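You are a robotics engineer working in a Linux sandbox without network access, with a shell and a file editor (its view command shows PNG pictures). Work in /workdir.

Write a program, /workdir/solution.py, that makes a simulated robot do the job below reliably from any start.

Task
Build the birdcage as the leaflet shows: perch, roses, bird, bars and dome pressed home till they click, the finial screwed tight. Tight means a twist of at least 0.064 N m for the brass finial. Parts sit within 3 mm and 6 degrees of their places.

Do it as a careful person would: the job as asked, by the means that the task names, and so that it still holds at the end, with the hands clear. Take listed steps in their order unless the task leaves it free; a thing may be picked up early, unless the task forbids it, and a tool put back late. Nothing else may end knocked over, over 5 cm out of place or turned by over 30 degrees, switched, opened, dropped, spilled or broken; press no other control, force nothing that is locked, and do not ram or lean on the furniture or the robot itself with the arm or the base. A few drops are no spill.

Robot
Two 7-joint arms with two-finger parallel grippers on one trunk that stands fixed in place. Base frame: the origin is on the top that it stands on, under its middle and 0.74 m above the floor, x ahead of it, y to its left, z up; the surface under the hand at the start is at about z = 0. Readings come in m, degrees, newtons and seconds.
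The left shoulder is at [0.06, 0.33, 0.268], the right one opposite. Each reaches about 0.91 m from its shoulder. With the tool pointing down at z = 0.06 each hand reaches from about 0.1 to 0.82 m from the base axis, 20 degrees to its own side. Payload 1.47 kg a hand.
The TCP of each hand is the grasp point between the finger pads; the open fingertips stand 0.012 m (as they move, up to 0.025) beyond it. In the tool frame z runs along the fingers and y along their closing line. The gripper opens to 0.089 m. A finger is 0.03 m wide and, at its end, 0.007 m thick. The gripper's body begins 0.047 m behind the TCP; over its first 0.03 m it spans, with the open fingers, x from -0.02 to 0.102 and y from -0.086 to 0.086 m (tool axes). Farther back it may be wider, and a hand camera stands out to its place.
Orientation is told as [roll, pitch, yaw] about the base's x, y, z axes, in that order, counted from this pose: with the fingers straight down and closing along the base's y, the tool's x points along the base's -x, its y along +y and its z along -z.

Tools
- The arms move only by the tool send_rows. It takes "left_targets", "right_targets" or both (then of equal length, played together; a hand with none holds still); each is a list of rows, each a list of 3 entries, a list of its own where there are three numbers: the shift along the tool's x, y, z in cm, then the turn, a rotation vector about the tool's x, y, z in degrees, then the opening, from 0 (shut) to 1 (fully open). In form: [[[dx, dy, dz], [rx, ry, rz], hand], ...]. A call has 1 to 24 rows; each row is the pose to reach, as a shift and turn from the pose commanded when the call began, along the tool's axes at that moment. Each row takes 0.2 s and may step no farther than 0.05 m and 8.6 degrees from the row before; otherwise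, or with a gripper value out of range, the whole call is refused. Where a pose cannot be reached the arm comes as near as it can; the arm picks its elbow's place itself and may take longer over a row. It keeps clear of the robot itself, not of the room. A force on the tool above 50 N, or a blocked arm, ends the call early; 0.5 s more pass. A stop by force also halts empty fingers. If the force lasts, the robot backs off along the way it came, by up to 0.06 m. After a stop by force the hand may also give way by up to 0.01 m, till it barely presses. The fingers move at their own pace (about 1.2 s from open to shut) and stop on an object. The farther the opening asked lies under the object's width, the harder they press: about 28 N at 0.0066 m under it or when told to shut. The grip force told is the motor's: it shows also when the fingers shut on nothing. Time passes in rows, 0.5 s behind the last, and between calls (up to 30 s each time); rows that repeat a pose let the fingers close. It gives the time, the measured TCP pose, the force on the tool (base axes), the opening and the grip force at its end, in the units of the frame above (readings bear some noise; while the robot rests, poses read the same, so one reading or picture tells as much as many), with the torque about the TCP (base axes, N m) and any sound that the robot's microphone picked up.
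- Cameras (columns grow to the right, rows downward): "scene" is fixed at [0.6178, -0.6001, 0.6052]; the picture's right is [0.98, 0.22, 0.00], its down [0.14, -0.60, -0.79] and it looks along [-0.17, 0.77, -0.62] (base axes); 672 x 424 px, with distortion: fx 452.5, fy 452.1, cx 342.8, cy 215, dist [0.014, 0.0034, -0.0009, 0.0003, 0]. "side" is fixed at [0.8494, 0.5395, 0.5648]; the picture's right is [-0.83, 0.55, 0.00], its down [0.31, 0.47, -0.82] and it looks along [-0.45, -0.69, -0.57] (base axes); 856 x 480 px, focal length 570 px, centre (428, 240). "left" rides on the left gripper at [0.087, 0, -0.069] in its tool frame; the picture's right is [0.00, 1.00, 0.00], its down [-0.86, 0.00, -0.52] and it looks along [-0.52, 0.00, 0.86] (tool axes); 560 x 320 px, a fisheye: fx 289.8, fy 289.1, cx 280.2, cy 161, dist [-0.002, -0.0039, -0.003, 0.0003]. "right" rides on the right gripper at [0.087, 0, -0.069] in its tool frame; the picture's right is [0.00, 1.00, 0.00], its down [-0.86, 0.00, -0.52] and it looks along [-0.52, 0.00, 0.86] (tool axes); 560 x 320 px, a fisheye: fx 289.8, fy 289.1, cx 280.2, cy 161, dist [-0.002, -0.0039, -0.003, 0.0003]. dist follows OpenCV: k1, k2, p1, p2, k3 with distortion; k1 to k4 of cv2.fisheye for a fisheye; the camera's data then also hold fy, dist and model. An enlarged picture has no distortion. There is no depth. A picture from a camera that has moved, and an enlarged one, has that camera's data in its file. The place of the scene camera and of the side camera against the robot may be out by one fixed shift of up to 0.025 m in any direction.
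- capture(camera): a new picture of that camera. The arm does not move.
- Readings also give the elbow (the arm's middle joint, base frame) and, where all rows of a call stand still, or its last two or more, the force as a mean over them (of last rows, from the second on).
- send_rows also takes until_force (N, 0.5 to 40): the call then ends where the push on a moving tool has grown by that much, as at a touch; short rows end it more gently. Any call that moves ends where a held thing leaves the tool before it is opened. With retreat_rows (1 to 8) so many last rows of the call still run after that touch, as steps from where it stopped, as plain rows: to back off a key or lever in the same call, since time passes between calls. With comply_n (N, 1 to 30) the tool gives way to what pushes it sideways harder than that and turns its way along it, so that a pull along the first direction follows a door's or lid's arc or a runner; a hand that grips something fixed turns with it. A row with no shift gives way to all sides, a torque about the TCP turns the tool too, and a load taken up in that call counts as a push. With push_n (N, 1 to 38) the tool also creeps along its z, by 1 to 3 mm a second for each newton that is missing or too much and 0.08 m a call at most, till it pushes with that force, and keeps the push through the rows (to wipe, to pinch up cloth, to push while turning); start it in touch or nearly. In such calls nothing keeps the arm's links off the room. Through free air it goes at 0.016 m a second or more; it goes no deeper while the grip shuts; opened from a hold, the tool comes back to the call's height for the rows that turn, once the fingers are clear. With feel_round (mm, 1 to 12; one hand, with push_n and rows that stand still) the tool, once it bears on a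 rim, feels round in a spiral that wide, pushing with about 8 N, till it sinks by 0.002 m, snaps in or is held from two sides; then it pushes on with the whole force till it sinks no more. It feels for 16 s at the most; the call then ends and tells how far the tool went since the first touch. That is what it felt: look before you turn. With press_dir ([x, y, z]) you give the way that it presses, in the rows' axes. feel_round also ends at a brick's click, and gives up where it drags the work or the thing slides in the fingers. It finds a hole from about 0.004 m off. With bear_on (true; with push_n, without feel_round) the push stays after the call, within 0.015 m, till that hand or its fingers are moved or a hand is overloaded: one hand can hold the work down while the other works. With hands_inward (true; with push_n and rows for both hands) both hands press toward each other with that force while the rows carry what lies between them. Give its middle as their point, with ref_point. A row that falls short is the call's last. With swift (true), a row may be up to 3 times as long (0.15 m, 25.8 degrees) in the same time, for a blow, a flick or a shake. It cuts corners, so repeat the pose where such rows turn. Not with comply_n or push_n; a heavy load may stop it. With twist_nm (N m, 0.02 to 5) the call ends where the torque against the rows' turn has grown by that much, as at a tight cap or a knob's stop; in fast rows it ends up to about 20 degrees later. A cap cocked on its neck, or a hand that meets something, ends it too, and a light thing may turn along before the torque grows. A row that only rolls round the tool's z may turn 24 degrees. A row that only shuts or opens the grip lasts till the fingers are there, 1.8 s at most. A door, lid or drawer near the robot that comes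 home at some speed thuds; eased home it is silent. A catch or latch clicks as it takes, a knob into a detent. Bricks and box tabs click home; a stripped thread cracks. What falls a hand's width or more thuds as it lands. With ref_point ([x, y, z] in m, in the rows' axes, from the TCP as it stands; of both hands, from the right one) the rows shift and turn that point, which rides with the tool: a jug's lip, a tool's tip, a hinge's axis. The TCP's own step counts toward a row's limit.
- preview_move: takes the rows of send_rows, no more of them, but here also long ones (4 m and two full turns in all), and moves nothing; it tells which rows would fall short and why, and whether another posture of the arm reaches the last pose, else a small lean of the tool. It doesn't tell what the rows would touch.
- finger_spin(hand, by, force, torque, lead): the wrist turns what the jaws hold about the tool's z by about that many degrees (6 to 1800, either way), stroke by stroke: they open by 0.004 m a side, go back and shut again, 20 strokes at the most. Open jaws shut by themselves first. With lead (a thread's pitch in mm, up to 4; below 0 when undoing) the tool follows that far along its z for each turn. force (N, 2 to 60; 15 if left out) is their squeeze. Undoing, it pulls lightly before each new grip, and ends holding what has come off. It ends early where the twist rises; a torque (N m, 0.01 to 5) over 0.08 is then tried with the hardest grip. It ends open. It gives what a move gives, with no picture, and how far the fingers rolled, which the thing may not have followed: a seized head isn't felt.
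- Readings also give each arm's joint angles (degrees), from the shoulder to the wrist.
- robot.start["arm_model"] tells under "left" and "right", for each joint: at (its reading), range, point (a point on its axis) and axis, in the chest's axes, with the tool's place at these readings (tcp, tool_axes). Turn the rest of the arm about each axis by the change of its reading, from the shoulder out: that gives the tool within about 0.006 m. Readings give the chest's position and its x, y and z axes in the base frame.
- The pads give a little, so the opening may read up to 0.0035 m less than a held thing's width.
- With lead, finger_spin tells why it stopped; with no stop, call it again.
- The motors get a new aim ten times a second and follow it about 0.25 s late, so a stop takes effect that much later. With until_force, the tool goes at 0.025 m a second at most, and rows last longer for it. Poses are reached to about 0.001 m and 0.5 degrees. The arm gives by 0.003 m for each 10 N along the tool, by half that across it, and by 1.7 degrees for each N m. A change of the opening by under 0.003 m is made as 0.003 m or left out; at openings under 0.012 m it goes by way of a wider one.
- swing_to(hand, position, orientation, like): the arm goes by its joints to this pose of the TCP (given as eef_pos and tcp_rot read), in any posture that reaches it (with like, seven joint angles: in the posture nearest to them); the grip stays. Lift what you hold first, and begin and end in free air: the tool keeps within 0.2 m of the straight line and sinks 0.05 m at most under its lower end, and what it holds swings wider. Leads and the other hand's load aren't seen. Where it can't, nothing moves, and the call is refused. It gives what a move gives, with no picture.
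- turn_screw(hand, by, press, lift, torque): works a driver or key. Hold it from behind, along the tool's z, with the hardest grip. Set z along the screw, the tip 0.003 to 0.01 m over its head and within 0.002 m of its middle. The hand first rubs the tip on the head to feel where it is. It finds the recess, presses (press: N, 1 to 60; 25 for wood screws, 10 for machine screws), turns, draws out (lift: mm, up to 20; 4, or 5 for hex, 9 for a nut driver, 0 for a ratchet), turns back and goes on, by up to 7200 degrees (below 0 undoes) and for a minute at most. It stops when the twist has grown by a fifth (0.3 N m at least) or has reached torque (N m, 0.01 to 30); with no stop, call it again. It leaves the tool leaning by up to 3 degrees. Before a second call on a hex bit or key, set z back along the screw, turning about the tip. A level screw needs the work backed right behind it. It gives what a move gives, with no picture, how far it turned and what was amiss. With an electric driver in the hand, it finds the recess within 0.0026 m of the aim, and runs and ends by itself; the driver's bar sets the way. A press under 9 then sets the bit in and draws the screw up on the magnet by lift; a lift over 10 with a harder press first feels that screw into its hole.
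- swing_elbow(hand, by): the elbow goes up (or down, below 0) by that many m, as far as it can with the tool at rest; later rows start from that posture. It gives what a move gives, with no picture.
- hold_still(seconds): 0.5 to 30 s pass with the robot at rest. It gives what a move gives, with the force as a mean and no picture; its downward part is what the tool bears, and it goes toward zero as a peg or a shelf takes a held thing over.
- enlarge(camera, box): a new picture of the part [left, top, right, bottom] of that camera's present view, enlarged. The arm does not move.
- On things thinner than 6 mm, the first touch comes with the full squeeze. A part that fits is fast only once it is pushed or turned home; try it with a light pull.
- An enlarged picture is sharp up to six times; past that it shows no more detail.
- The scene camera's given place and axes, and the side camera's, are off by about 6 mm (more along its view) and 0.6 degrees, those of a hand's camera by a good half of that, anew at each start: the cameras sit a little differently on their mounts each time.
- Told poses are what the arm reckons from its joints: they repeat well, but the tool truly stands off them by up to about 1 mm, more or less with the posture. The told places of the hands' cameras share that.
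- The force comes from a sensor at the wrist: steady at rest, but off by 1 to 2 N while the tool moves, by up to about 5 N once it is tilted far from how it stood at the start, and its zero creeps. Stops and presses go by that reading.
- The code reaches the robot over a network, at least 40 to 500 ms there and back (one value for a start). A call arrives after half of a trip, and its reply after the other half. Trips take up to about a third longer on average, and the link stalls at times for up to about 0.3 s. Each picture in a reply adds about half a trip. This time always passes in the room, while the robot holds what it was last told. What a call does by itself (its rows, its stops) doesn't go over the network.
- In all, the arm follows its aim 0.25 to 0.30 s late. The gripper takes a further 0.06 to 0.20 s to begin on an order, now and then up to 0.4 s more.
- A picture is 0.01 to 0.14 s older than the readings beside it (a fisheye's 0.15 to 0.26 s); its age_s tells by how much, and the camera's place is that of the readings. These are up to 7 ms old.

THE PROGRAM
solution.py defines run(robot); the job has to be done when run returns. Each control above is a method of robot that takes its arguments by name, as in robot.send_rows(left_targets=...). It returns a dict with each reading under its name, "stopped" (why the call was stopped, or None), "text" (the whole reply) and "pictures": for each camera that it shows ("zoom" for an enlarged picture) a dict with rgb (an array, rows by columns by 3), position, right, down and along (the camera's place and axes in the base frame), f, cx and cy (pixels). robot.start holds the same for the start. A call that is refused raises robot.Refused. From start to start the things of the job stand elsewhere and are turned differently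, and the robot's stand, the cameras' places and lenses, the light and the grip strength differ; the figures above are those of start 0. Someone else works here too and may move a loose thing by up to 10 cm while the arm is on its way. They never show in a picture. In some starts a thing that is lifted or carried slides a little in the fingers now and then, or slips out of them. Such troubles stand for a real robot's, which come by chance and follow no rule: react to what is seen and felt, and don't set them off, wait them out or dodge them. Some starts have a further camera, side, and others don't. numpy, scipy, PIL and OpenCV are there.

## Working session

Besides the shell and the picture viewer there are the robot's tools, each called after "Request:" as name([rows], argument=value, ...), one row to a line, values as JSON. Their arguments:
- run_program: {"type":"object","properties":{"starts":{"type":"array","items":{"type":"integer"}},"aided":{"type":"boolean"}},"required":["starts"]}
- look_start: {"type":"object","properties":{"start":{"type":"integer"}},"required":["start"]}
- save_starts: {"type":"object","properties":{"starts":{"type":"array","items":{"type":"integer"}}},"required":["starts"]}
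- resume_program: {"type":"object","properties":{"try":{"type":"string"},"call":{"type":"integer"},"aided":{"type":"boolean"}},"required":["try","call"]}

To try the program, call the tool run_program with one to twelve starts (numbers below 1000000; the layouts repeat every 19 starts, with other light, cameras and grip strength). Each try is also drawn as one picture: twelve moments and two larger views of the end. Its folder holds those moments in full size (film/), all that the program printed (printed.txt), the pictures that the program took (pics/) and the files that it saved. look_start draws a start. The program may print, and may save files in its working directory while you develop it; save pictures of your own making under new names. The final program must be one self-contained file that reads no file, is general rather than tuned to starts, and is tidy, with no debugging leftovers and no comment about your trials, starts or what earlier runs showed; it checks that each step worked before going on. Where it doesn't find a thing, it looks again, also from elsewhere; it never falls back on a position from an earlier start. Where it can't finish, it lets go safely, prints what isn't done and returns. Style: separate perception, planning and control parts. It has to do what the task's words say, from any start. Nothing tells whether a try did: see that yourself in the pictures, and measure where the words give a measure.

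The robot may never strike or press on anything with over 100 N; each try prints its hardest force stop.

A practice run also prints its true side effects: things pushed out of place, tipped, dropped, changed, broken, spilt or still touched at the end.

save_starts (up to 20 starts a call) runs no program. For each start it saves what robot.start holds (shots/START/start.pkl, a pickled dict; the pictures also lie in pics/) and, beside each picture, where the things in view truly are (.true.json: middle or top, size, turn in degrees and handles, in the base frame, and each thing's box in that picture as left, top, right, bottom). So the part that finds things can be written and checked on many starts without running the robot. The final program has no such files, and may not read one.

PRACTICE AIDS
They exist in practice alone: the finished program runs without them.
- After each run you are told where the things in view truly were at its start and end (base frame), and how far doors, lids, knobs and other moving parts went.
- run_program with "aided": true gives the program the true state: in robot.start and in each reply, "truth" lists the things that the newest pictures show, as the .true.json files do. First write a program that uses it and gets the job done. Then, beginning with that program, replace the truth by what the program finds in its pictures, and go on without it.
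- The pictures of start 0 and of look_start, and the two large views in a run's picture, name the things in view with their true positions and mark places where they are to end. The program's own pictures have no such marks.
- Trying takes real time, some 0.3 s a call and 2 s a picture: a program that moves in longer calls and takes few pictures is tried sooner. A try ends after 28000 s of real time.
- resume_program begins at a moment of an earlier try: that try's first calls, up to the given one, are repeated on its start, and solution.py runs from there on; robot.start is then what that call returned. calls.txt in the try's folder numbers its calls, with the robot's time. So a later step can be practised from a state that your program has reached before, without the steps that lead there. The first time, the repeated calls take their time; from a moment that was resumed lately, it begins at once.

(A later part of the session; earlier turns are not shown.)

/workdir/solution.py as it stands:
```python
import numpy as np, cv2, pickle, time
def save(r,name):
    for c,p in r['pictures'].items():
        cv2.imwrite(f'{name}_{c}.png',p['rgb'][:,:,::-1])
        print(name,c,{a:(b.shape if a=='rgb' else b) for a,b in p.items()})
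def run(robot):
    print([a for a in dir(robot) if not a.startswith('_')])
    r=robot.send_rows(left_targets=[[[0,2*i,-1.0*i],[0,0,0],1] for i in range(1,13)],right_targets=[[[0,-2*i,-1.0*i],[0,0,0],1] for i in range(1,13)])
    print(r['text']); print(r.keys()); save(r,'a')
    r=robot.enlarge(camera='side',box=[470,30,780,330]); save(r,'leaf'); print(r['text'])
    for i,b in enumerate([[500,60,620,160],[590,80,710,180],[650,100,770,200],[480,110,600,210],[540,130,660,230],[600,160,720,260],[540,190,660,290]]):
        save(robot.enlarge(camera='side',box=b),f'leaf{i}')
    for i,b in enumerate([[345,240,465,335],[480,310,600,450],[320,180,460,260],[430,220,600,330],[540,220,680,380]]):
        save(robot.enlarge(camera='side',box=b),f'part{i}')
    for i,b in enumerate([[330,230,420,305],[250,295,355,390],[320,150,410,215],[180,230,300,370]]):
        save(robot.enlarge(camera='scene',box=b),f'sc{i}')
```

View /workdir/v/a.png

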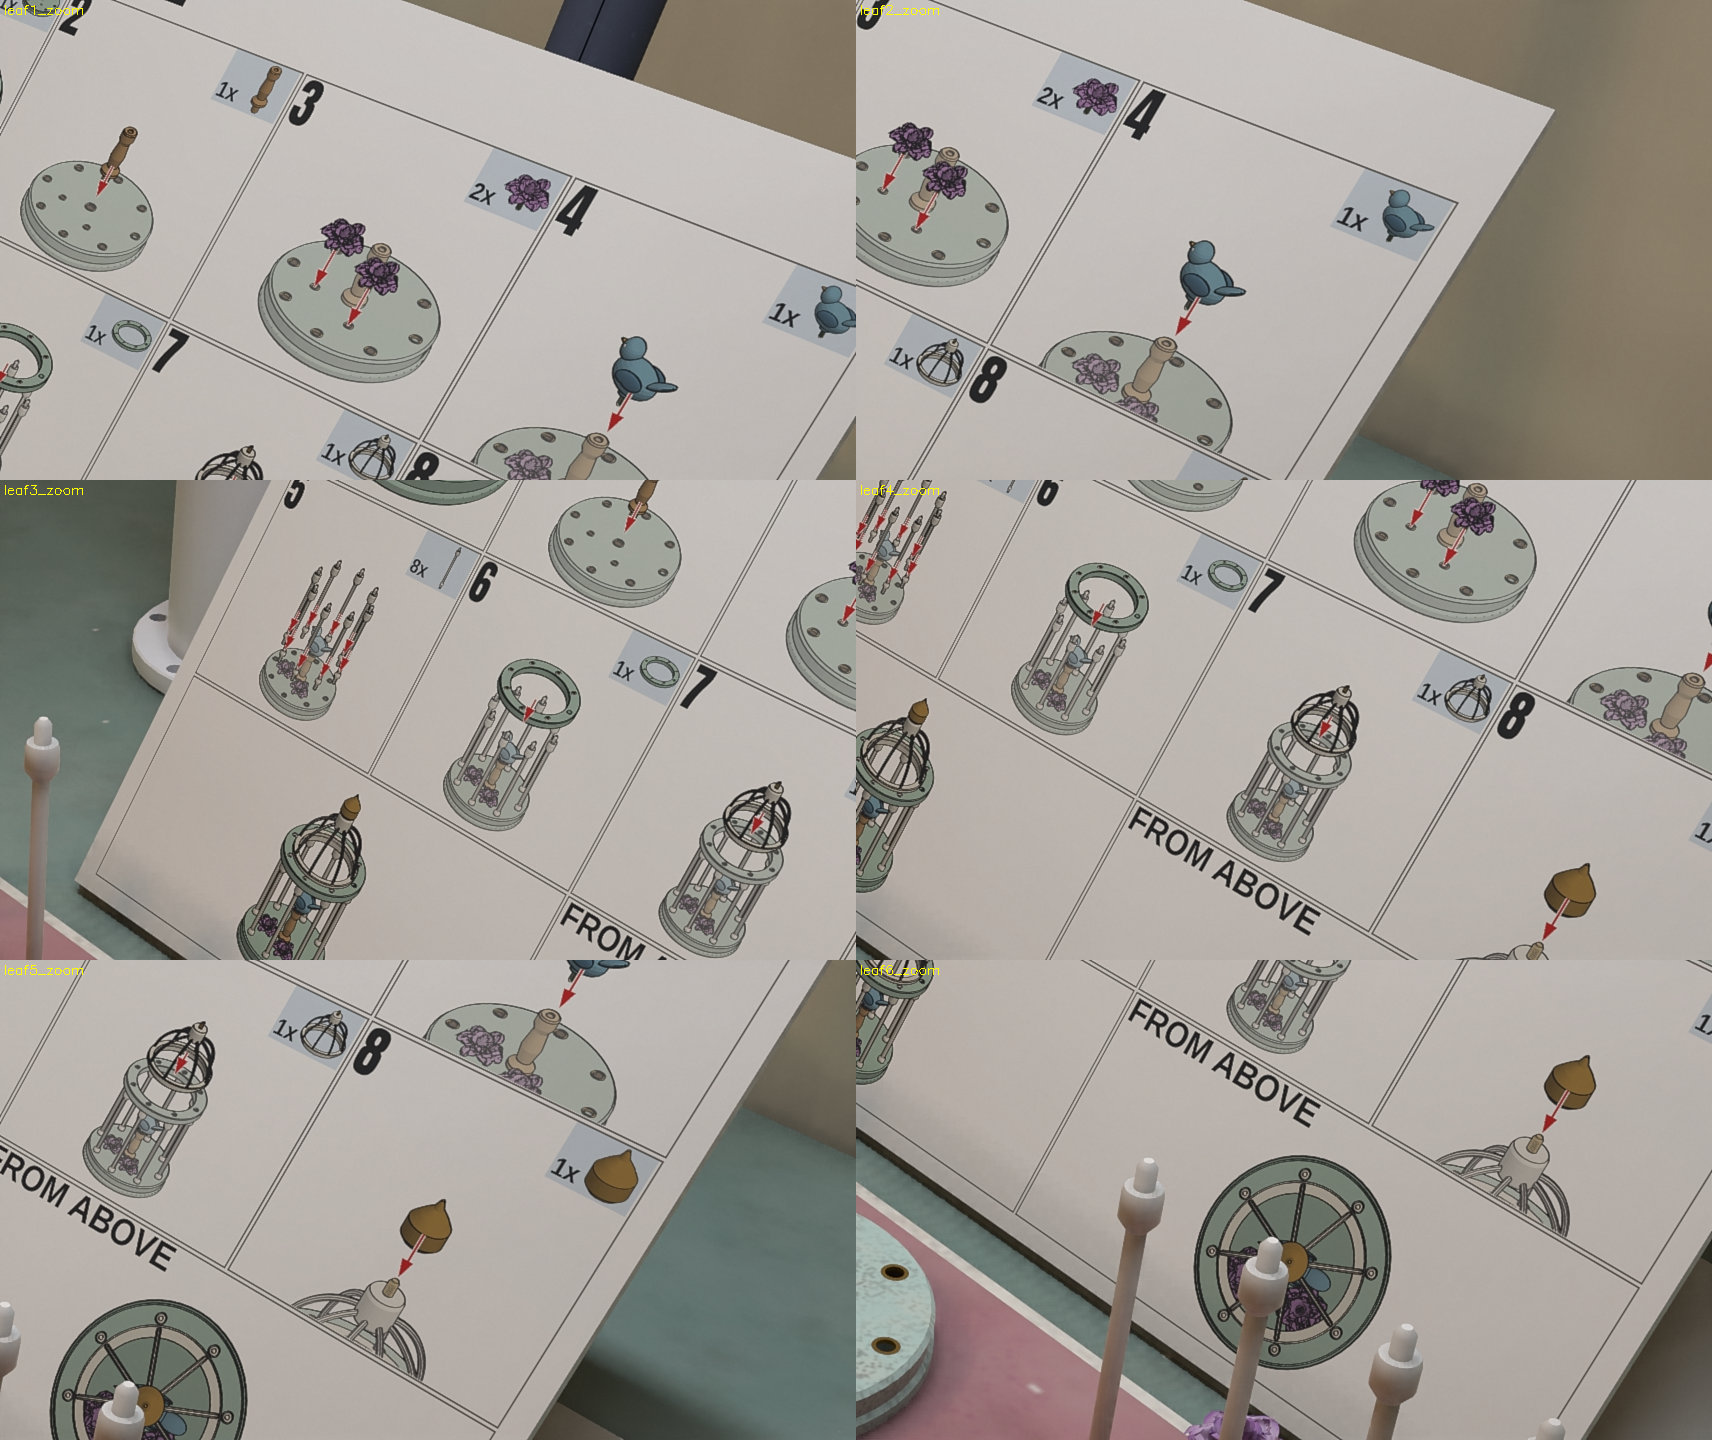

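View /workdir/v/b.png

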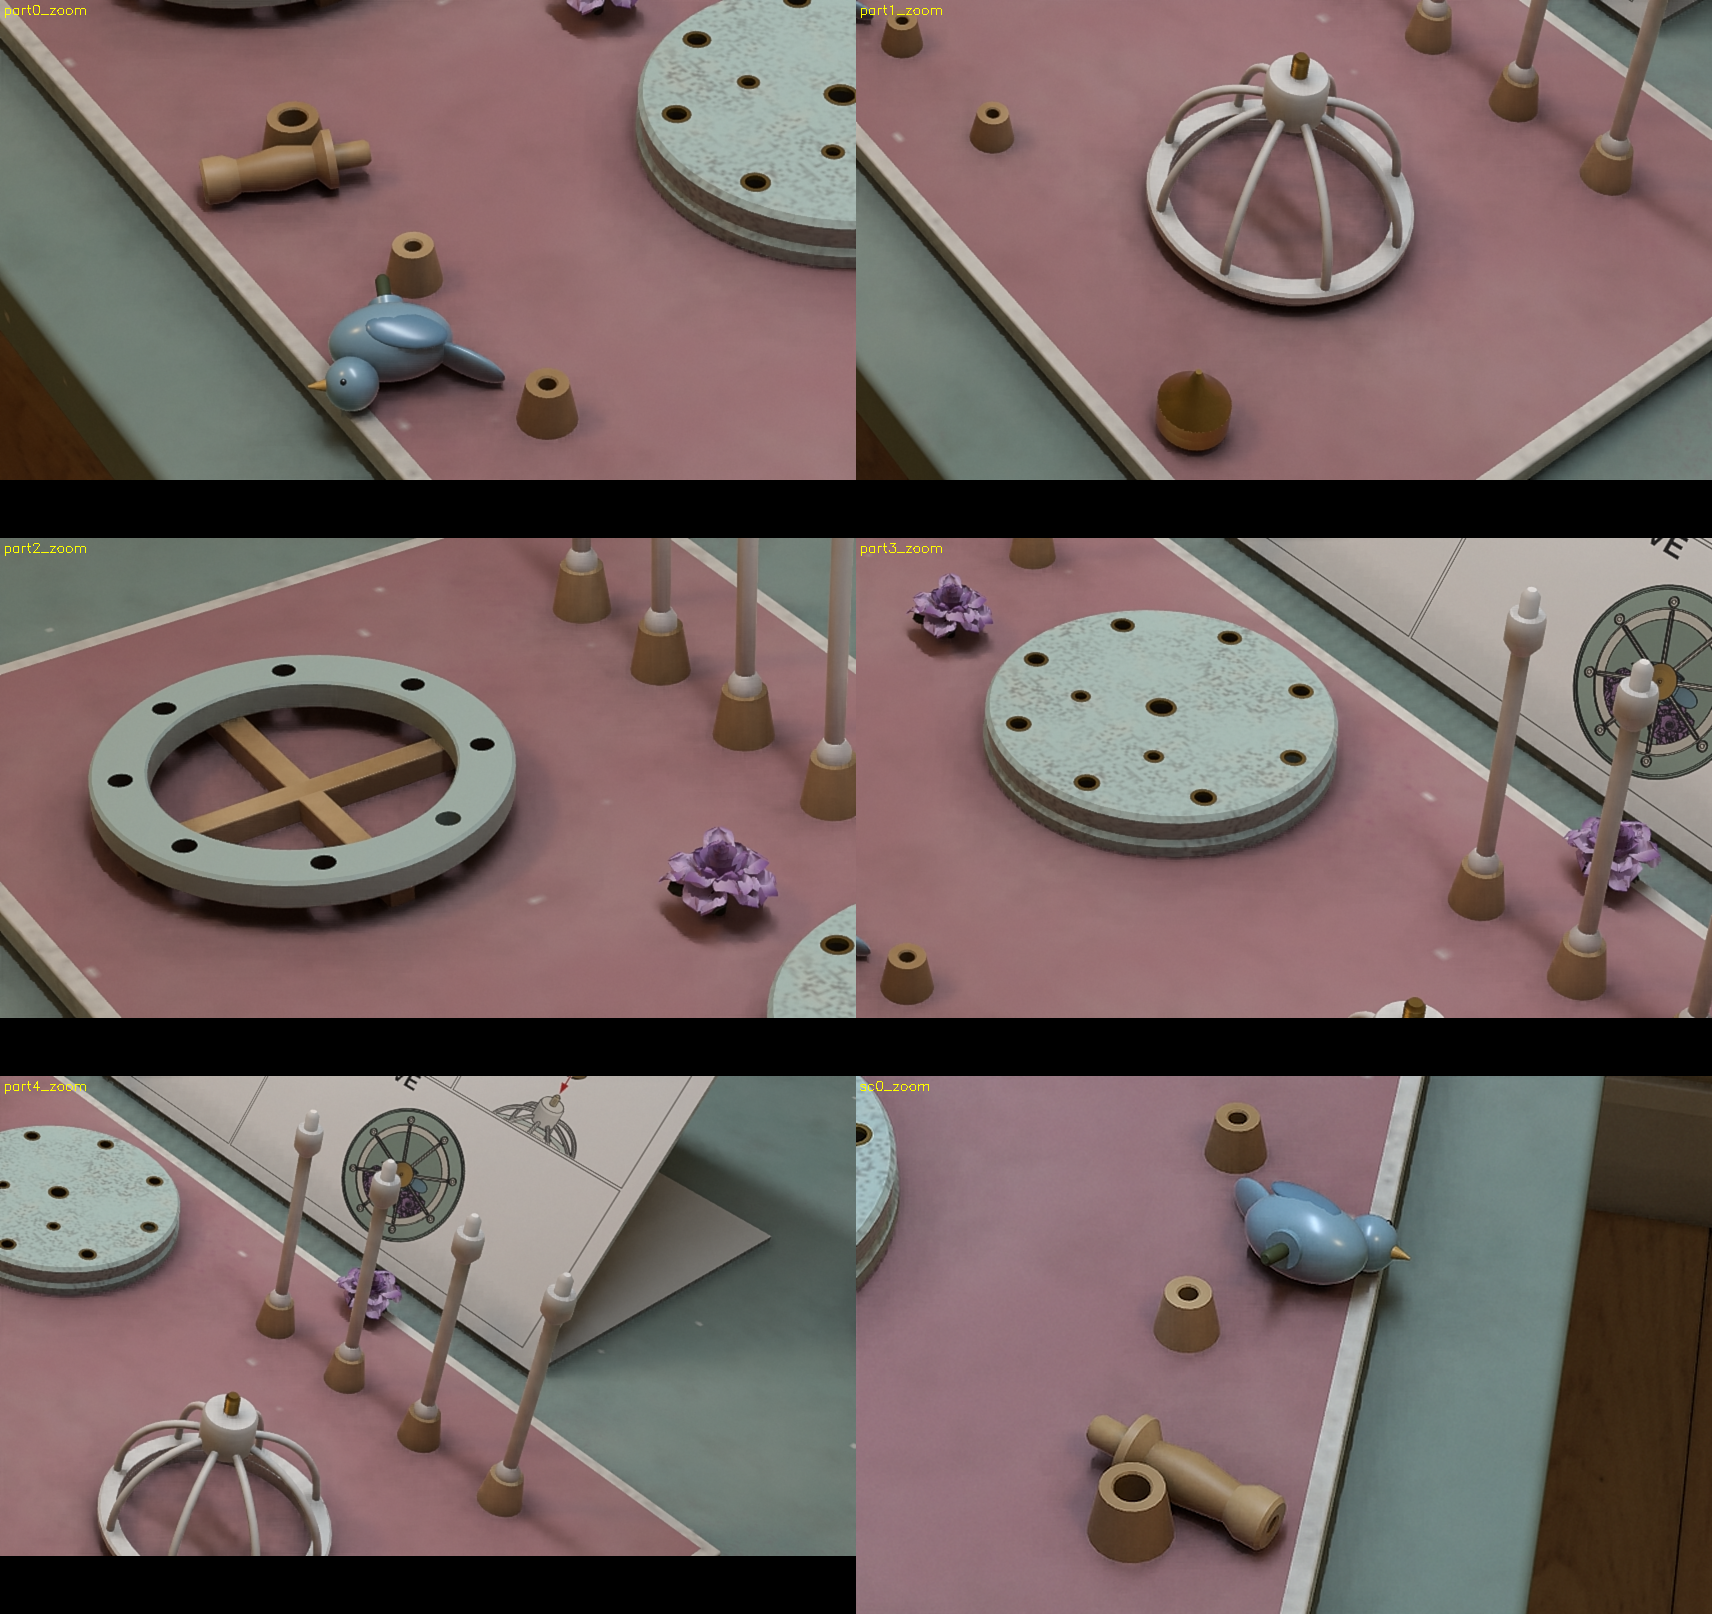

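View /workdir/runs/002_start0/film.png

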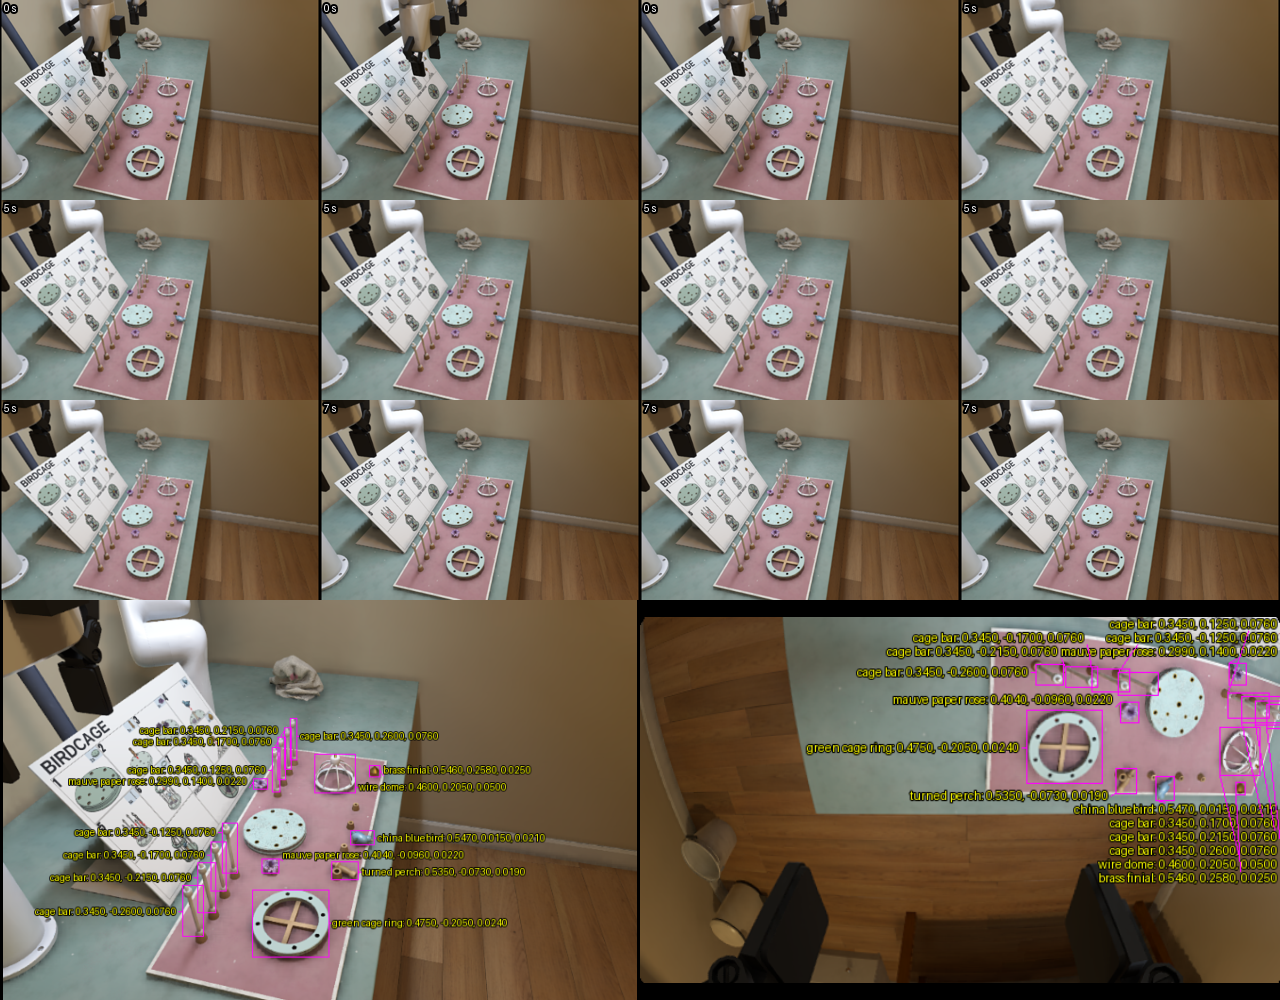

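```bash
mkdir -p /workdir/x && cd /workdir/x; cat > base.py <<'E'
import numpy as np, cv2, pickle, time, math
from scipy.spatial.transform import Rotation as Rot
from scipy.optimize import least_squares
np.set_printoptions(precision=4,suppress=True,linewidth=170)
DOWN=np.diag([-1.,1.,-1.])
def unit(v):
    v=np.asarray(v,float); return v/np.linalg.norm(v)
def rot(v): return Rot.from_rotvec(v).as_matrix()
def rotd(axis,deg): return rot(unit(axis)*np.radians(deg))
def rvec(R): return Rot.from_matrix(R).as_rotvec()
def pose(R,p):
    T=np.eye(4); T[:3,:3]=R; T[:3,3]=p; return T
def inv(T): return pose(T[:3,:3].T,-T[:3,:3].T@T[:3,3])
def rpy(a): return Rot.from_euler('xyz',a,degrees=True).as_matrix()@DOWN
def to_rpy(R): return Rot.from_matrix(R@DOWN).as_euler('xyz',degrees=True)
X,Y,Z=np.eye(3)
CAM=pose(np.array([[0,1,0],[-0.8563,0,-0.5165],[-0.5165,0,0.8563]]).T,[0.087,0,-0.069])
def look_pose(target,dist,az,el,roll=0):
    """tool pose whose camera stands at azimuth az, elevation el from target"""
    d=np.array([np.cos(np.radians(az))*np.cos(np.radians(el)),np.sin(np.radians(az))*np.cos(np.radians(el)),np.sin(np.radians(el))])
    al=-d; r=np.array([-np.sin(np.radians(az)),np.cos(np.radians(az)),0.]); dn=np.cross(al,r)
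    C=pose(rotd(al,roll)@np.array([r,dn,al]).T,np.array(target)+dist*d)
    return C@inv(CAM)
def project(p,P):
    P=np.atleast_2d(P); R=np.array([p['right'],p['down'],p['along']]); c=(P-p['position'])@R.T
    f,fy=p['f'],p.get('fy',p['f']); m=p.get('model')
    if m=='fisheye':
        r=np.hypot(c[:,0],c[:,1]); th=np.arctan2(r,c[:,2]); k=p['dist']
        s=th*(1+k[0]*th**2+k[1]*th**4+k[2]*th**6+k[3]*th**8)/np.maximum(r,1e-12); x,y=c[:,0]*s,c[:,1]*s
    else:
        x,y=c[:,0]/c[:,2],c[:,1]/c[:,2]
        if m=='radial':
            k=p['dist']; r2=x*x+y*y; s=1+k[0]*r2+k[1]*r2**2+k[4]*r2**3
            x,y=x*s+2*k[2]*x*y+k[3]*(r2+2*x*x),y*s+k[2]*(r2+2*y*y)+2*k[3]*x*y
    return np.c_[f*x+p['cx'],fy*y+p['cy']]
class Kin:
    def __init__(s,m):
        s.at=np.radians(m['at']); s.lo,s.hi=np.radians(m['range']).T
        s.pt=np.array(m['point'])+[0,0,0.268]; s.ax=np.array([unit(a) for a in m['axis']])
        s.T0=pose(Rot.from_matrix(np.array(m['tool_axes']).T).as_matrix(),np.array(m['tcp'])+[0,0,0.268])
        s.K=np.array([[[0,-a[2],a[1]],[a[2],0,-a[0]],[-a[1],a[0],0]] for a in s.ax]); s.K2=s.K@s.K
    def fk(s,q):
        d=q-s.at; Rs=np.eye(3)+np.sin(d)[:,None,None]*s.K+(1-np.cos(d))[:,None,None]*s.K2
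        R=np.eye(3); p=np.zeros(3); pts=np.zeros((7,3)); axs=np.zeros((7,3))
        for i in range(7):
            pts[i]=R@s.pt[i]+p; axs[i]=R@s.ax[i]; R=R@Rs[i]; p=pts[i]-R@s.pt[i]
        return pose(R,p)@s.T0,pts,axs
    def ik(s,T,q,it=60,margin=0.08):
        q=q.copy()
        for _ in range(it):
            F,pts,axs=s.fk(q); e=np.r_[T[:3,3]-F[:3,3],0.3*rvec(T[:3,:3]@F[:3,:3].T)]
            n=np.linalg.norm(e)
            if n<2e-4: return q
            J=np.vstack([np.cross(axs,F[:3,3]-pts).T,0.3*axs.T])
            q=np.clip(q+J.T@np.linalg.solve(J@J.T+1e-4*np.eye(6),e*min(1,0.15/n)),s.lo+margin,s.hi-margin)
        return None
class Rig:
    def __init__(s,robot):
        s.r=robot; s.last=robot.start; s.open={h:min(1,s.last[h+'_grip_width']/0.0888) for h in('left','right')}
        s.kin={h:Kin(robot.start['arm_model'][h]) for h in s.open} if 'arm_model' in robot.start else None
        s.log=[]; s.cam={}; s.n=0
    def call(s,name,**k):
        r=getattr(s.r,name)(**k); s.n+=1
        if 'left_eef_pos' in r: s.last=r
        return r
    def T(s,h): return pose(rpy(s.last[h+'_tcp_rot']),s.last[h+'_eef_pos'])
    def q(s,h): return np.radians(s.last[h+'_joint angles'])
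    def say(s,h,tag=''):
        r=s.last; extra=[l for l in r['text'].split('\n') if not l.startswith(('left','right','chest','time_s'))]
        print(f'#{s.n}',tag,'t',r['time_s'],r[h+'_eef_pos'],r[h+'_tcp_rot'],'F',r[h+'_ft_force'],'M',r[h+'_ft_torque'],'w',r[h+'_grip_width'],r[h+'_gripper_force'],r['stopped'] or '',extra or '')
    def rows(s,T0,T,o,step=0.03,turn=6.,n=None):
        D=inv(T0)@T; v=np.degrees(rvec(D[:3,:3])); d=D[:3,3]
        n=n or max(1,int(np.ceil(max(np.linalg.norm(d)/step,np.linalg.norm(v)/turn))))
        return [[list(map(float,d*100*i/n)),list(map(float,v*i/n)),float(o)] for i in range(1,n+1)]
    def move(s,h,T,o=None,step=0.03,turn=6.,hold=0,**k):
        if o is not None: s.open[h]=o
        for _ in range(6):
            rows=s.rows(s.T(h),T,s.open[h],step,turn); rows+=rows[-1:]*hold
            r=s.call('send_rows',**{h+'_targets':rows[:24]},**k)
            if r['stopped'] or len(rows)<=24: break
        if r['stopped'] and not k: s.say(h,'STOP')
        return r
    def grip(s,h,w):
        s.open[h]=float(np.clip(w/0.0888,0,1)); return s.call('send_rows',**{h+'_targets':[[[0,0,0],[0,0,0],s.open[h]]]})
    def swing(s,h,T,like=None):
        k={} if like is None else {'like':list(map(float,np.degrees(like)))}
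        return s.call('swing_to',hand=h,position=list(map(float,T[:3,3])),orientation=list(map(float,to_rpy(T[:3,:3]))),**k)
    def keep(s,tag,r):
        p=next(iter(r['pictures'].values())); cv2.imwrite(f'{tag}.png',p['rgb'][:,:,::-1])
        p={k:v for k,v in p.items() if k!='rgb'}
        s.log.append((tag,p,{k:v for k,v in s.last.items() if k not in('pictures','text','arm_model')},r.get('truth')))
        pickle.dump(s.log,open('log.pkl','wb')); return p
    def snap(s,cam,tag):
        r=s.call('capture',camera=cam); s.cam[cam]=s.keep(tag,r); s.truth=r.get('truth'); return r
    def camera(s,cam):
        if cam not in s.cam: s.cam[cam]={k:v for k,v in s.r.start['pictures'][cam].items() if k!='rgb'} if cam in s.r.start.get('pictures',{}) else s.keep('tmp',s.call('capture',camera=cam))
        p=dict(s.cam[cam])
        if cam in s.open:
            C=s.T(cam)@CAM; p.update(right=C[:3,0],down=C[:3,1],along=C[:3,2],position=C[:3,3])
        return p
    def zoom(s,cam,P,size,tag):
        p=s.camera(cam); u=project(p,P)[0]; h=max(size/np.linalg.norm(P-p['position'])*p['f']/2,12)
        r=s.call('enlarge',camera=cam,box=[float(u[0]-h),float(u[1]-h),float(u[0]+h),float(u[1]+h)]); s.keep(tag,r); s.truth=r.get('truth'); return r
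    def thing(s,name,show=True):
        t=s.truth['things'] if isinstance(s.truth,dict) else s.truth
        o=[x for x in t if name in x['name']]
        if show:
            for x in o: print('   truth',x['name'],x['centre'],x['yaw'],x['tilt'],x['foot_top_z'])
        return o
E
cat > mk.sh <<'E'
#!/bin/bash
cat /workdir/x/base.py /workdir/x/$1 > /workdir/solution.py
E
chmod +x mk.sh
cat > e1.py <<'E'
def run(robot):
    g=Rig(robot); print(type(robot.start['truth']))
    def go(h,T):
        try: g.move(h,T,step=0.04,turn=8)
        except robot.Refused as e: print('refused',e)
        g.say(h); print('   want',T[:3,3],to_rpy(T[:3,:3]),g.last[h+'_joint angles'])
    def Z_(*a):
        try: g.zoom(*a)
        except robot.Refused as e: print('refused',a,e)
    go('left',pose(DOWN,[0.40,0.40,0.35]))
    go('right',pose(DOWN,[0.42,-0.05,0.25]))
    # plinth, ring from above
    go('right',look_pose([0.38,0,0.028],0.26,0,75))
    g.snap('right','a0'); Z_('right',np.array([0.38,0,0.028]),0.14,'plinth0')
    # leaflet
    go('right',look_pose([0.22,0.05,0.07],0.30,0,45))
    g.snap('right','a1')
    n=0
    for zz,xx in ((0.045,0.237),(0.115,0.19),(0.19,0.135)):
        for yy in (-0.15,-0.05,0.05,0.15):
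            Z_('right',np.array([xx,yy,zz]),0.11,f'leaf{n:02d}'); n+=1
    go('right',pose(DOWN,[0.55,-0.1,0.25]))
    B=np.array([0.525,-0.012,0.035])
    for i,(az,el,d,roll) in enumerate([(0,80,0.19,0),(0,45,0.17,0),(0,20,0.17,0),(-50,35,0.17,0)]):
        go('right',look_pose(B,d,az,el,roll)); Z_('right',B,0.07,f'bird{i}')
        Z_('right',np.array([0.482,-0.034,0.019]),0.07,f'perch{i}')
        Z_('right',np.array([0.471,-0.099,0.022]),0.05,f'rose{i}')
    go('right',pose(DOWN,[0.55,-0.2,0.25]))
    for i,(az,el,d) in enumerate([(0,80,0.22),(0,30,0.2)]):
        go('right',look_pose([0.475,-0.205,0.025],d,az,el)); Z_('right',np.array([0.475,-0.205,0.025]),0.13,f'ring{i}')
        for j,z in enumerate((0.03,0.125)): Z_('right',np.array([0.345,-0.215,z]),0.05,f'bar{i}{j}')
    go('right',pose(DOWN,[0.55,-0.2,0.25])); go('right',pose(DOWN,[0.45,-0.35,0.35]))
    go('left',pose(DOWN,[0.55,0.25,0.3]))
    for i,(az,el,d) in enumerate([(0,75,0.24),(0,22,0.22)]):
        go('left',look_pose([0.46,0.205,0.045],d,az,el)); Z_('left',np.array([0.46,0.205,0.045]),0.11,f'dome{i}')
        Z_('left',np.array([0.46,0.205,0.075]),0.05,f'hub{i}')
        Z_('left',np.array([0.349,0.317,0.025]),0.05,f'fin{i}')
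E
cat > t.py <<'E'
from base import *
d=pickle.load(open('../shots/4/start.pkl','rb'))
k=Kin(d['arm_model']['right']); q=np.radians(d['right_joint angles'])
for a in [([0.38,0,0.028],0.26,0,75),([0.22,0.05,0.07],0.30,0,45),([0.525,-0.012,0.035],0.17,0,20),([0.525,-0.012,0.035],0.17,0,45),([0.525,-0.012,0.035],0.17,-50,35),([0.475,-0.205,0.025],0.2,0,30)]:
    T=look_pose(*a); s=k.ik(T,q); print(T[:3,3],to_rpy(T[:3,:3]),None if s is None else np.degrees(s))
E
python3 t.py
```

```text
[0.4579 0.     0.1686] [ 0.     46.0974  0.    ] [  43.3578   52.1829  -28.0673   57.6608   38.1552  118.4647 -159.0079]
[0.3861 0.05   0.1811] [ 0.     76.0974  0.    ] [  36.3897   70.1447  -17.8027   37.6328   58.4581  140.99   -139.4789]
[ 0.6003 -0.012   0.0211] [180.      78.9026 180.    ] None
[ 0.5991 -0.012   0.0542] [ 0.     76.0974  0.    ] None
[ 0.5741 -0.0705  0.041 ] [  0.      86.0974 -50.    ] [   7.6706   90.1954  -16.6641   31.5948   81.0498  123.0746 -130.4024]
[ 0.5776 -0.205   0.0393] [180.      88.9026 180.    ] None
```

```bash
cd /workdir/x; sed -i 's/def look_pose(target,dist,az,el,roll=0)/def look_pose(target,dist,az,el,roll=180)/' base.py
cat > e1.py <<'E'
def run(robot):
    g=Rig(robot); print(type(robot.start['truth']))
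    def go(h,T):
        try: g.move(h,T,step=0.04,turn=8)
        except robot.Refused as e: print('refused',e)
        g.say(h); print('   want',T[:3,3],to_rpy(T[:3,:3]),g.last[h+'_joint angles'])
    def Z_(*a):
        try: g.zoom(*a)
        except robot.Refused as e: print('refused',a,e)
    go('left',pose(DOWN,[0.40,0.40,0.35]))
    go('right',pose(DOWN,[0.45,-0.05,0.25]))
    go('right',look_pose([0.38,0,0.028],0.26,180,80))
    g.snap('right','a0'); Z_('right',np.array([0.38,0,0.028]),0.14,'plinth0')
    B=np.array([0.525,-0.012,0.035])
    for i,(az,el,d) in enumerate([(180,80,0.19),(180,45,0.17),(180,18,0.17),(135,45,0.18),(90,45,0.18),(90,20,0.19)]):
        go('right',look_pose(B,d,az,el)); Z_('right',B,0.07,f'bird{i}')
        if i in(0,2,4):
          Z_('right',np.array([0.482,-0.034,0.019]),0.07,f'perch{i}')
          Z_('right',np.array([0.471,-0.099,0.022]),0.05,f'rose{i}')
    go('right',pose(rpy([0,0,-90]),[0.5,0,0.22]))
    go('right',pose(rpy([0,0,-160]),[0.45,0,0.22]))
    go('right',look_pose([0.22,0.05,0.07],0.30,0,40))
    g.snap('right','a1')
    n=0
    for zz,xx in ((0.045,0.237),(0.115,0.19),(0.19,0.135)):
        for yy in (-0.15,-0.05,0.05,0.15):
            Z_('right',np.array([xx,yy,zz]),0.11,f'leaf{n:02d}'); n+=1
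    go('right',pose(rpy([0,0,-179]),[0.5,-0.2,0.25]))
    for i,(az,el,d) in enumerate([(0,80,0.22),(0,25,0.2)]):
        go('right',look_pose([0.475,-0.205,0.025],d,az,el)); Z_('right',np.array([0.475,-0.205,0.025]),0.13,f'ring{i}')
        for j,z in enumerate((0.03,0.125)): Z_('right',np.array([0.345,-0.215,z]),0.05,f'bar{i}{j}')
    go('right',pose(rpy([0,0,-179]),[0.5,-0.25,0.3]))
    go('left',pose(DOWN,[0.55,0.25,0.3]))
    go('left',pose(rpy([0,0,90]),[0.55,0.25,0.3]))
    go('left',pose(rpy([0,0,170]),[0.55,0.25,0.3]))
    for i,(az,el,d) in enumerate([(0,80,0.24),(0,15,0.22)]):
        go('left',look_pose([0.46,0.205,0.045],d,az,el)); Z_('left',np.array([0.46,0.205,0.045]),0.11,f'dome{i}')
        Z_('left',np.array([0.46,0.205,0.075]),0.05,f'hub{i}')
        Z_('left',np.array([0.349,0.317,0.025]),0.05,f'fin{i}')
E
cat > t.py <<'E'
from base import *
d=pickle.load(open('../shots/4/start.pkl','rb'))
k=Kin(d['arm_model']['right']); q=np.radians(d['right_joint angles'])
B=[0.525,-0.012,0.035]
for a in [([0.38,0,0.028],0.26,180,80),(B,0.19,180,80),(B,0.17,180,18),(B,0.18,135,45),(B,0.19,90,20),([0.22,0.05,0.07],0.30,0,40),([0.475,-0.205,0.025],0.2,0,25),([0.46,-0.205,0.045],0.22,0,15)]:
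    T=look_pose(*a); s=k.ik(T,q); print(T[:3,3],to_rpy(T[:3,:3]),None if s is None else np.degrees(s)); q=q if s is None else s
E
python3 t.py; ./mk.sh e1.py
```

```text
[ 0.3912 -0.      0.1884] [ 0.     21.0974 -0.    ] [  59.3151   15.6976  -23.2028  104.0143   18.6246   79.7163 -150.3345]
[ 0.5483 -0.012   0.1264] [ 0.     21.0974 -0.    ] [  44.2058   46.5655  -25.0406   68.0313   26.045    89.3402 -161.8915]
[ 0.4743 -0.012   0.0923] [ -0.     -40.9026   0.    ] [102.858   27.5522 -64.9729 135.2851 -59.2873   4.695  -74.4908]
[0.5064 0.0066 0.1162] [  0.     -13.9026 -45.    ] [ 64.301   25.6327 -25.5378 106.2979  -4.1155  49.4083 -91.2561]
[0.525  0.0555 0.1009] [ -0.     -38.9026 -90.    ] [ 57.1612  74.6918 -31.2105  26.3561   1.548  109.2409 -49.3541]
[0.3452 0.05   0.2257] [  0.     -18.9026 180.    ] [ 85.0268  14.9826 -43.1759 102.0358  22.7951  82.4694  35.4326]
[ 0.5456 -0.205   0.1008] [ -0.     -33.9026 180.    ] [ 40.2424  51.6918 -45.2795  75.5761  32.6252 101.2763  -7.3829]
[ 0.562  -0.205   0.1126] [ -0.     -43.9026 180.    ] [ 25.9303  65.057  -39.266   46.0855  34.4376 121.5728  -2.1611]
```

Request:
run_program(starts=[4], aided=true)

```text
start 4: the program ran to its end; ended at 49 s after 60 calls; force stops 0; side effects: birdcage leaflet is still touched; picture: runs/003_start4/film.png
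truly, at the start (base frame, m): green cage ring middle [0.475, -0.205, 0.024], turned 90.0 degrees; turned perch middle [0.482, -0.034, 0.019], turned 96.0 degrees; china bluebird middle [0.525, -0.012, 0.035], turned 90.0 degrees; mauve paper rose middle [0.558, 0.087, 0.022], turned 66.0 degrees; mauve paper rose middle [0.471, -0.099, 0.022], turned -128.0 degrees; cage bar middle [0.345, -0.125, 0.076], turned 90.0 degrees; cage bar middle [0.345, -0.17, 0.076], turned 90.0 degrees; cage bar middle [0.345, -0.215, 0.076], turned 90.0 degrees; cage bar middle [0.345, -0.26, 0.076], turned 90.0 degrees; cage bar middle [0.345, 0.125, 0.076], turned 90.0 degrees; cage bar middle [0.345, 0.17, 0.076], turned 90.0 degrees; cage bar middle [0.345, 0.215, 0.076], turned 90.0 degrees; cage bar middle [0.345, 0.26, 0.076], turned 90.0 degrees; wire dome middle [0.46, 0.205, 0.05], turned 90.0 degrees; brass finial middle [0.349, 0.317, 0.025], turned -28.0 degrees; green cage plinth middle [0.38, 0.0, 0.02], turned 90.0 degrees
truly, at the end (base frame, m): green cage ring middle [0.475, -0.205, 0.024], turned 90.0 degrees; turned perch middle [0.482, -0.034, 0.019], turned 96.0 degrees; china bluebird middle [0.525, -0.012, 0.035], turned 90.0 degrees; mauve paper rose middle [0.558, 0.087, 0.022], turned 66.0 degrees; mauve paper rose middle [0.471, -0.099, 0.022], turned -128.0 degrees; cage bar middle [0.345, -0.125, 0.076], turned 90.0 degrees; cage bar middle [0.345, -0.17, 0.076], turned 90.0 degrees; cage bar middle [0.345, -0.215, 0.076], turned 90.0 degrees; cage bar middle [0.345, -0.26, 0.076], turned 90.0 degrees; cage bar middle [0.345, 0.125, 0.076], turned 90.0 degrees; cage bar middle [0.345, 0.17, 0.076], turned 90.0 degrees; cage bar middle [0.345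, 0.215, 0.076], turned 90.0 degrees; cage bar middle [0.345, 0.26, 0.076], turned 90.0 degrees; wire dome middle [0.46, 0.205, 0.05], turned 90.0 degrees; brass finial middle [0.349, 0.317, 0.025], turned -28.0 degrees; pink project board middle [0.43, 0.0, 0.014], turned 90.0 degrees
3506808782454 is not a number from 0 to 320
#42  t 34.5 [0.5007, -0.2501, 0.3007] [0.1, -0.3, -178.6] F [-0.3, 0.0, -0.2] M [0.01, -0.05, 0.01] w 0.0887 0.0  ['hardest press of base, trunk or arm so far: 59 N', 'stops so far: 1']
   want [ 0.5  -0.25  0.3 ] [   0.    0. -179.] [87.0, -18.4, -67.5, 110.8, -17.4, 77.4, 23.2]
#43  t 37.1 [0.5494, 0.2516, 0.3011] [0.0, 0.0, 0.0] F [0.0, 0.4, 0.1] M [-0.05, 0.0, 0.0] w 0.0887 0.0  ['hardest press of base, trunk or arm so far: 59 N', 'stops so far: 1']
   want [0.55 0.25 0.3 ] [0. 0. 0.] [49.0, 4.2, -41.5, 101.2, 2.8, 75.7, -173.0]
#44  t 40.9 [0.5506, 0.2491, 0.2988] [0.1, -0.1, 90.0] F [-0.1, -0.3, 0.1] M [0.03, -0.01, 0.0] w 0.0887 0.1  ['hardest press of base, trunk or arm so far: 59 N', 'stops so far: 1']
   want [0.55 0.25 0.3 ] [ 0.  0. 90.] [49.0, 4.7, -41.4, 100.9, 3.2, 75.6, -83.1]
#45  t 43.8 [0.5497, 0.2508, 0.3002] [0.1, -0.1, 170.0] F [0.1, -0.2, 0.0] M [0.03, 0.01, 0.0] w 0.0887 0.0  ['hardest press of base, trunk or arm so far: 59 N', 'stops so far: 1']
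   want [0.55 0.25 0.3 ] [  0.   0. 170.] [49.4, 4.4, -41.9, 101.1, 3.1, 75.7, -3.2]
#46  t 45.5 [0.4457, 0.2043, 0.1853] [0.0, 21.3, 179.8] F [0.1, -0.2, 0.3] M [0.01, 0.02, 0.02] w 0.0887 0.1  ['hardest press of base, trunk or arm so far: 59 N', 'stops so far: 1']
   want [0.4453 0.205  0.1857] [  0.      21.0974 180.    ] [47.4, -23.4, -27.8, 151.3, -33.3, 33.5, 45.0]
#50 STOP t 48.6 [0.5608, 0.2015, 0.1197] [0.2, -41.3, 179.6] F [-0.3, 0.5, -1.0] M [-0.03, 0.05, 0.02] w 0.0887 0.0 stopped in row 9 (left hand): the arm was blocked (upper arm on something outside); the commanded pose is now the measured one ['the left upper arm leant on something, up to 70 N', 'hardest press of base, trunk or arm so far: 70 N', 'stops so far: 2', 'stopped in row 9 (left hand): the arm was blocked (upper arm on something outside); the commanded pose is now the measured one']
#50  t 48.6 [0.5608, 0.2015, 0.1197] [0.2, -41.3, 179.6] F [-0.3, 0.5, -1.0] M [-0.03, 0.05, 0.02] w 0.0887 0.0 stopped in row 9 (left hand): the arm was blocked (upper arm on something outside); the commanded pose is now the measured one ['the left upper arm leant on something, up to 70 N', 'hardest press of base, trunk or arm so far: 70 N', 'stops so far: 2', 'stopped in row 9 (left hand): the arm was blocked (upper arm on something outside); the commanded pose is now the measured one']
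   want [0.562  0.205  0.1126] [ -0.     -43.9026 180.    ] [25.3, 58.5, -30.8, 53.3, 27.0, 115.4, -0.2]
```

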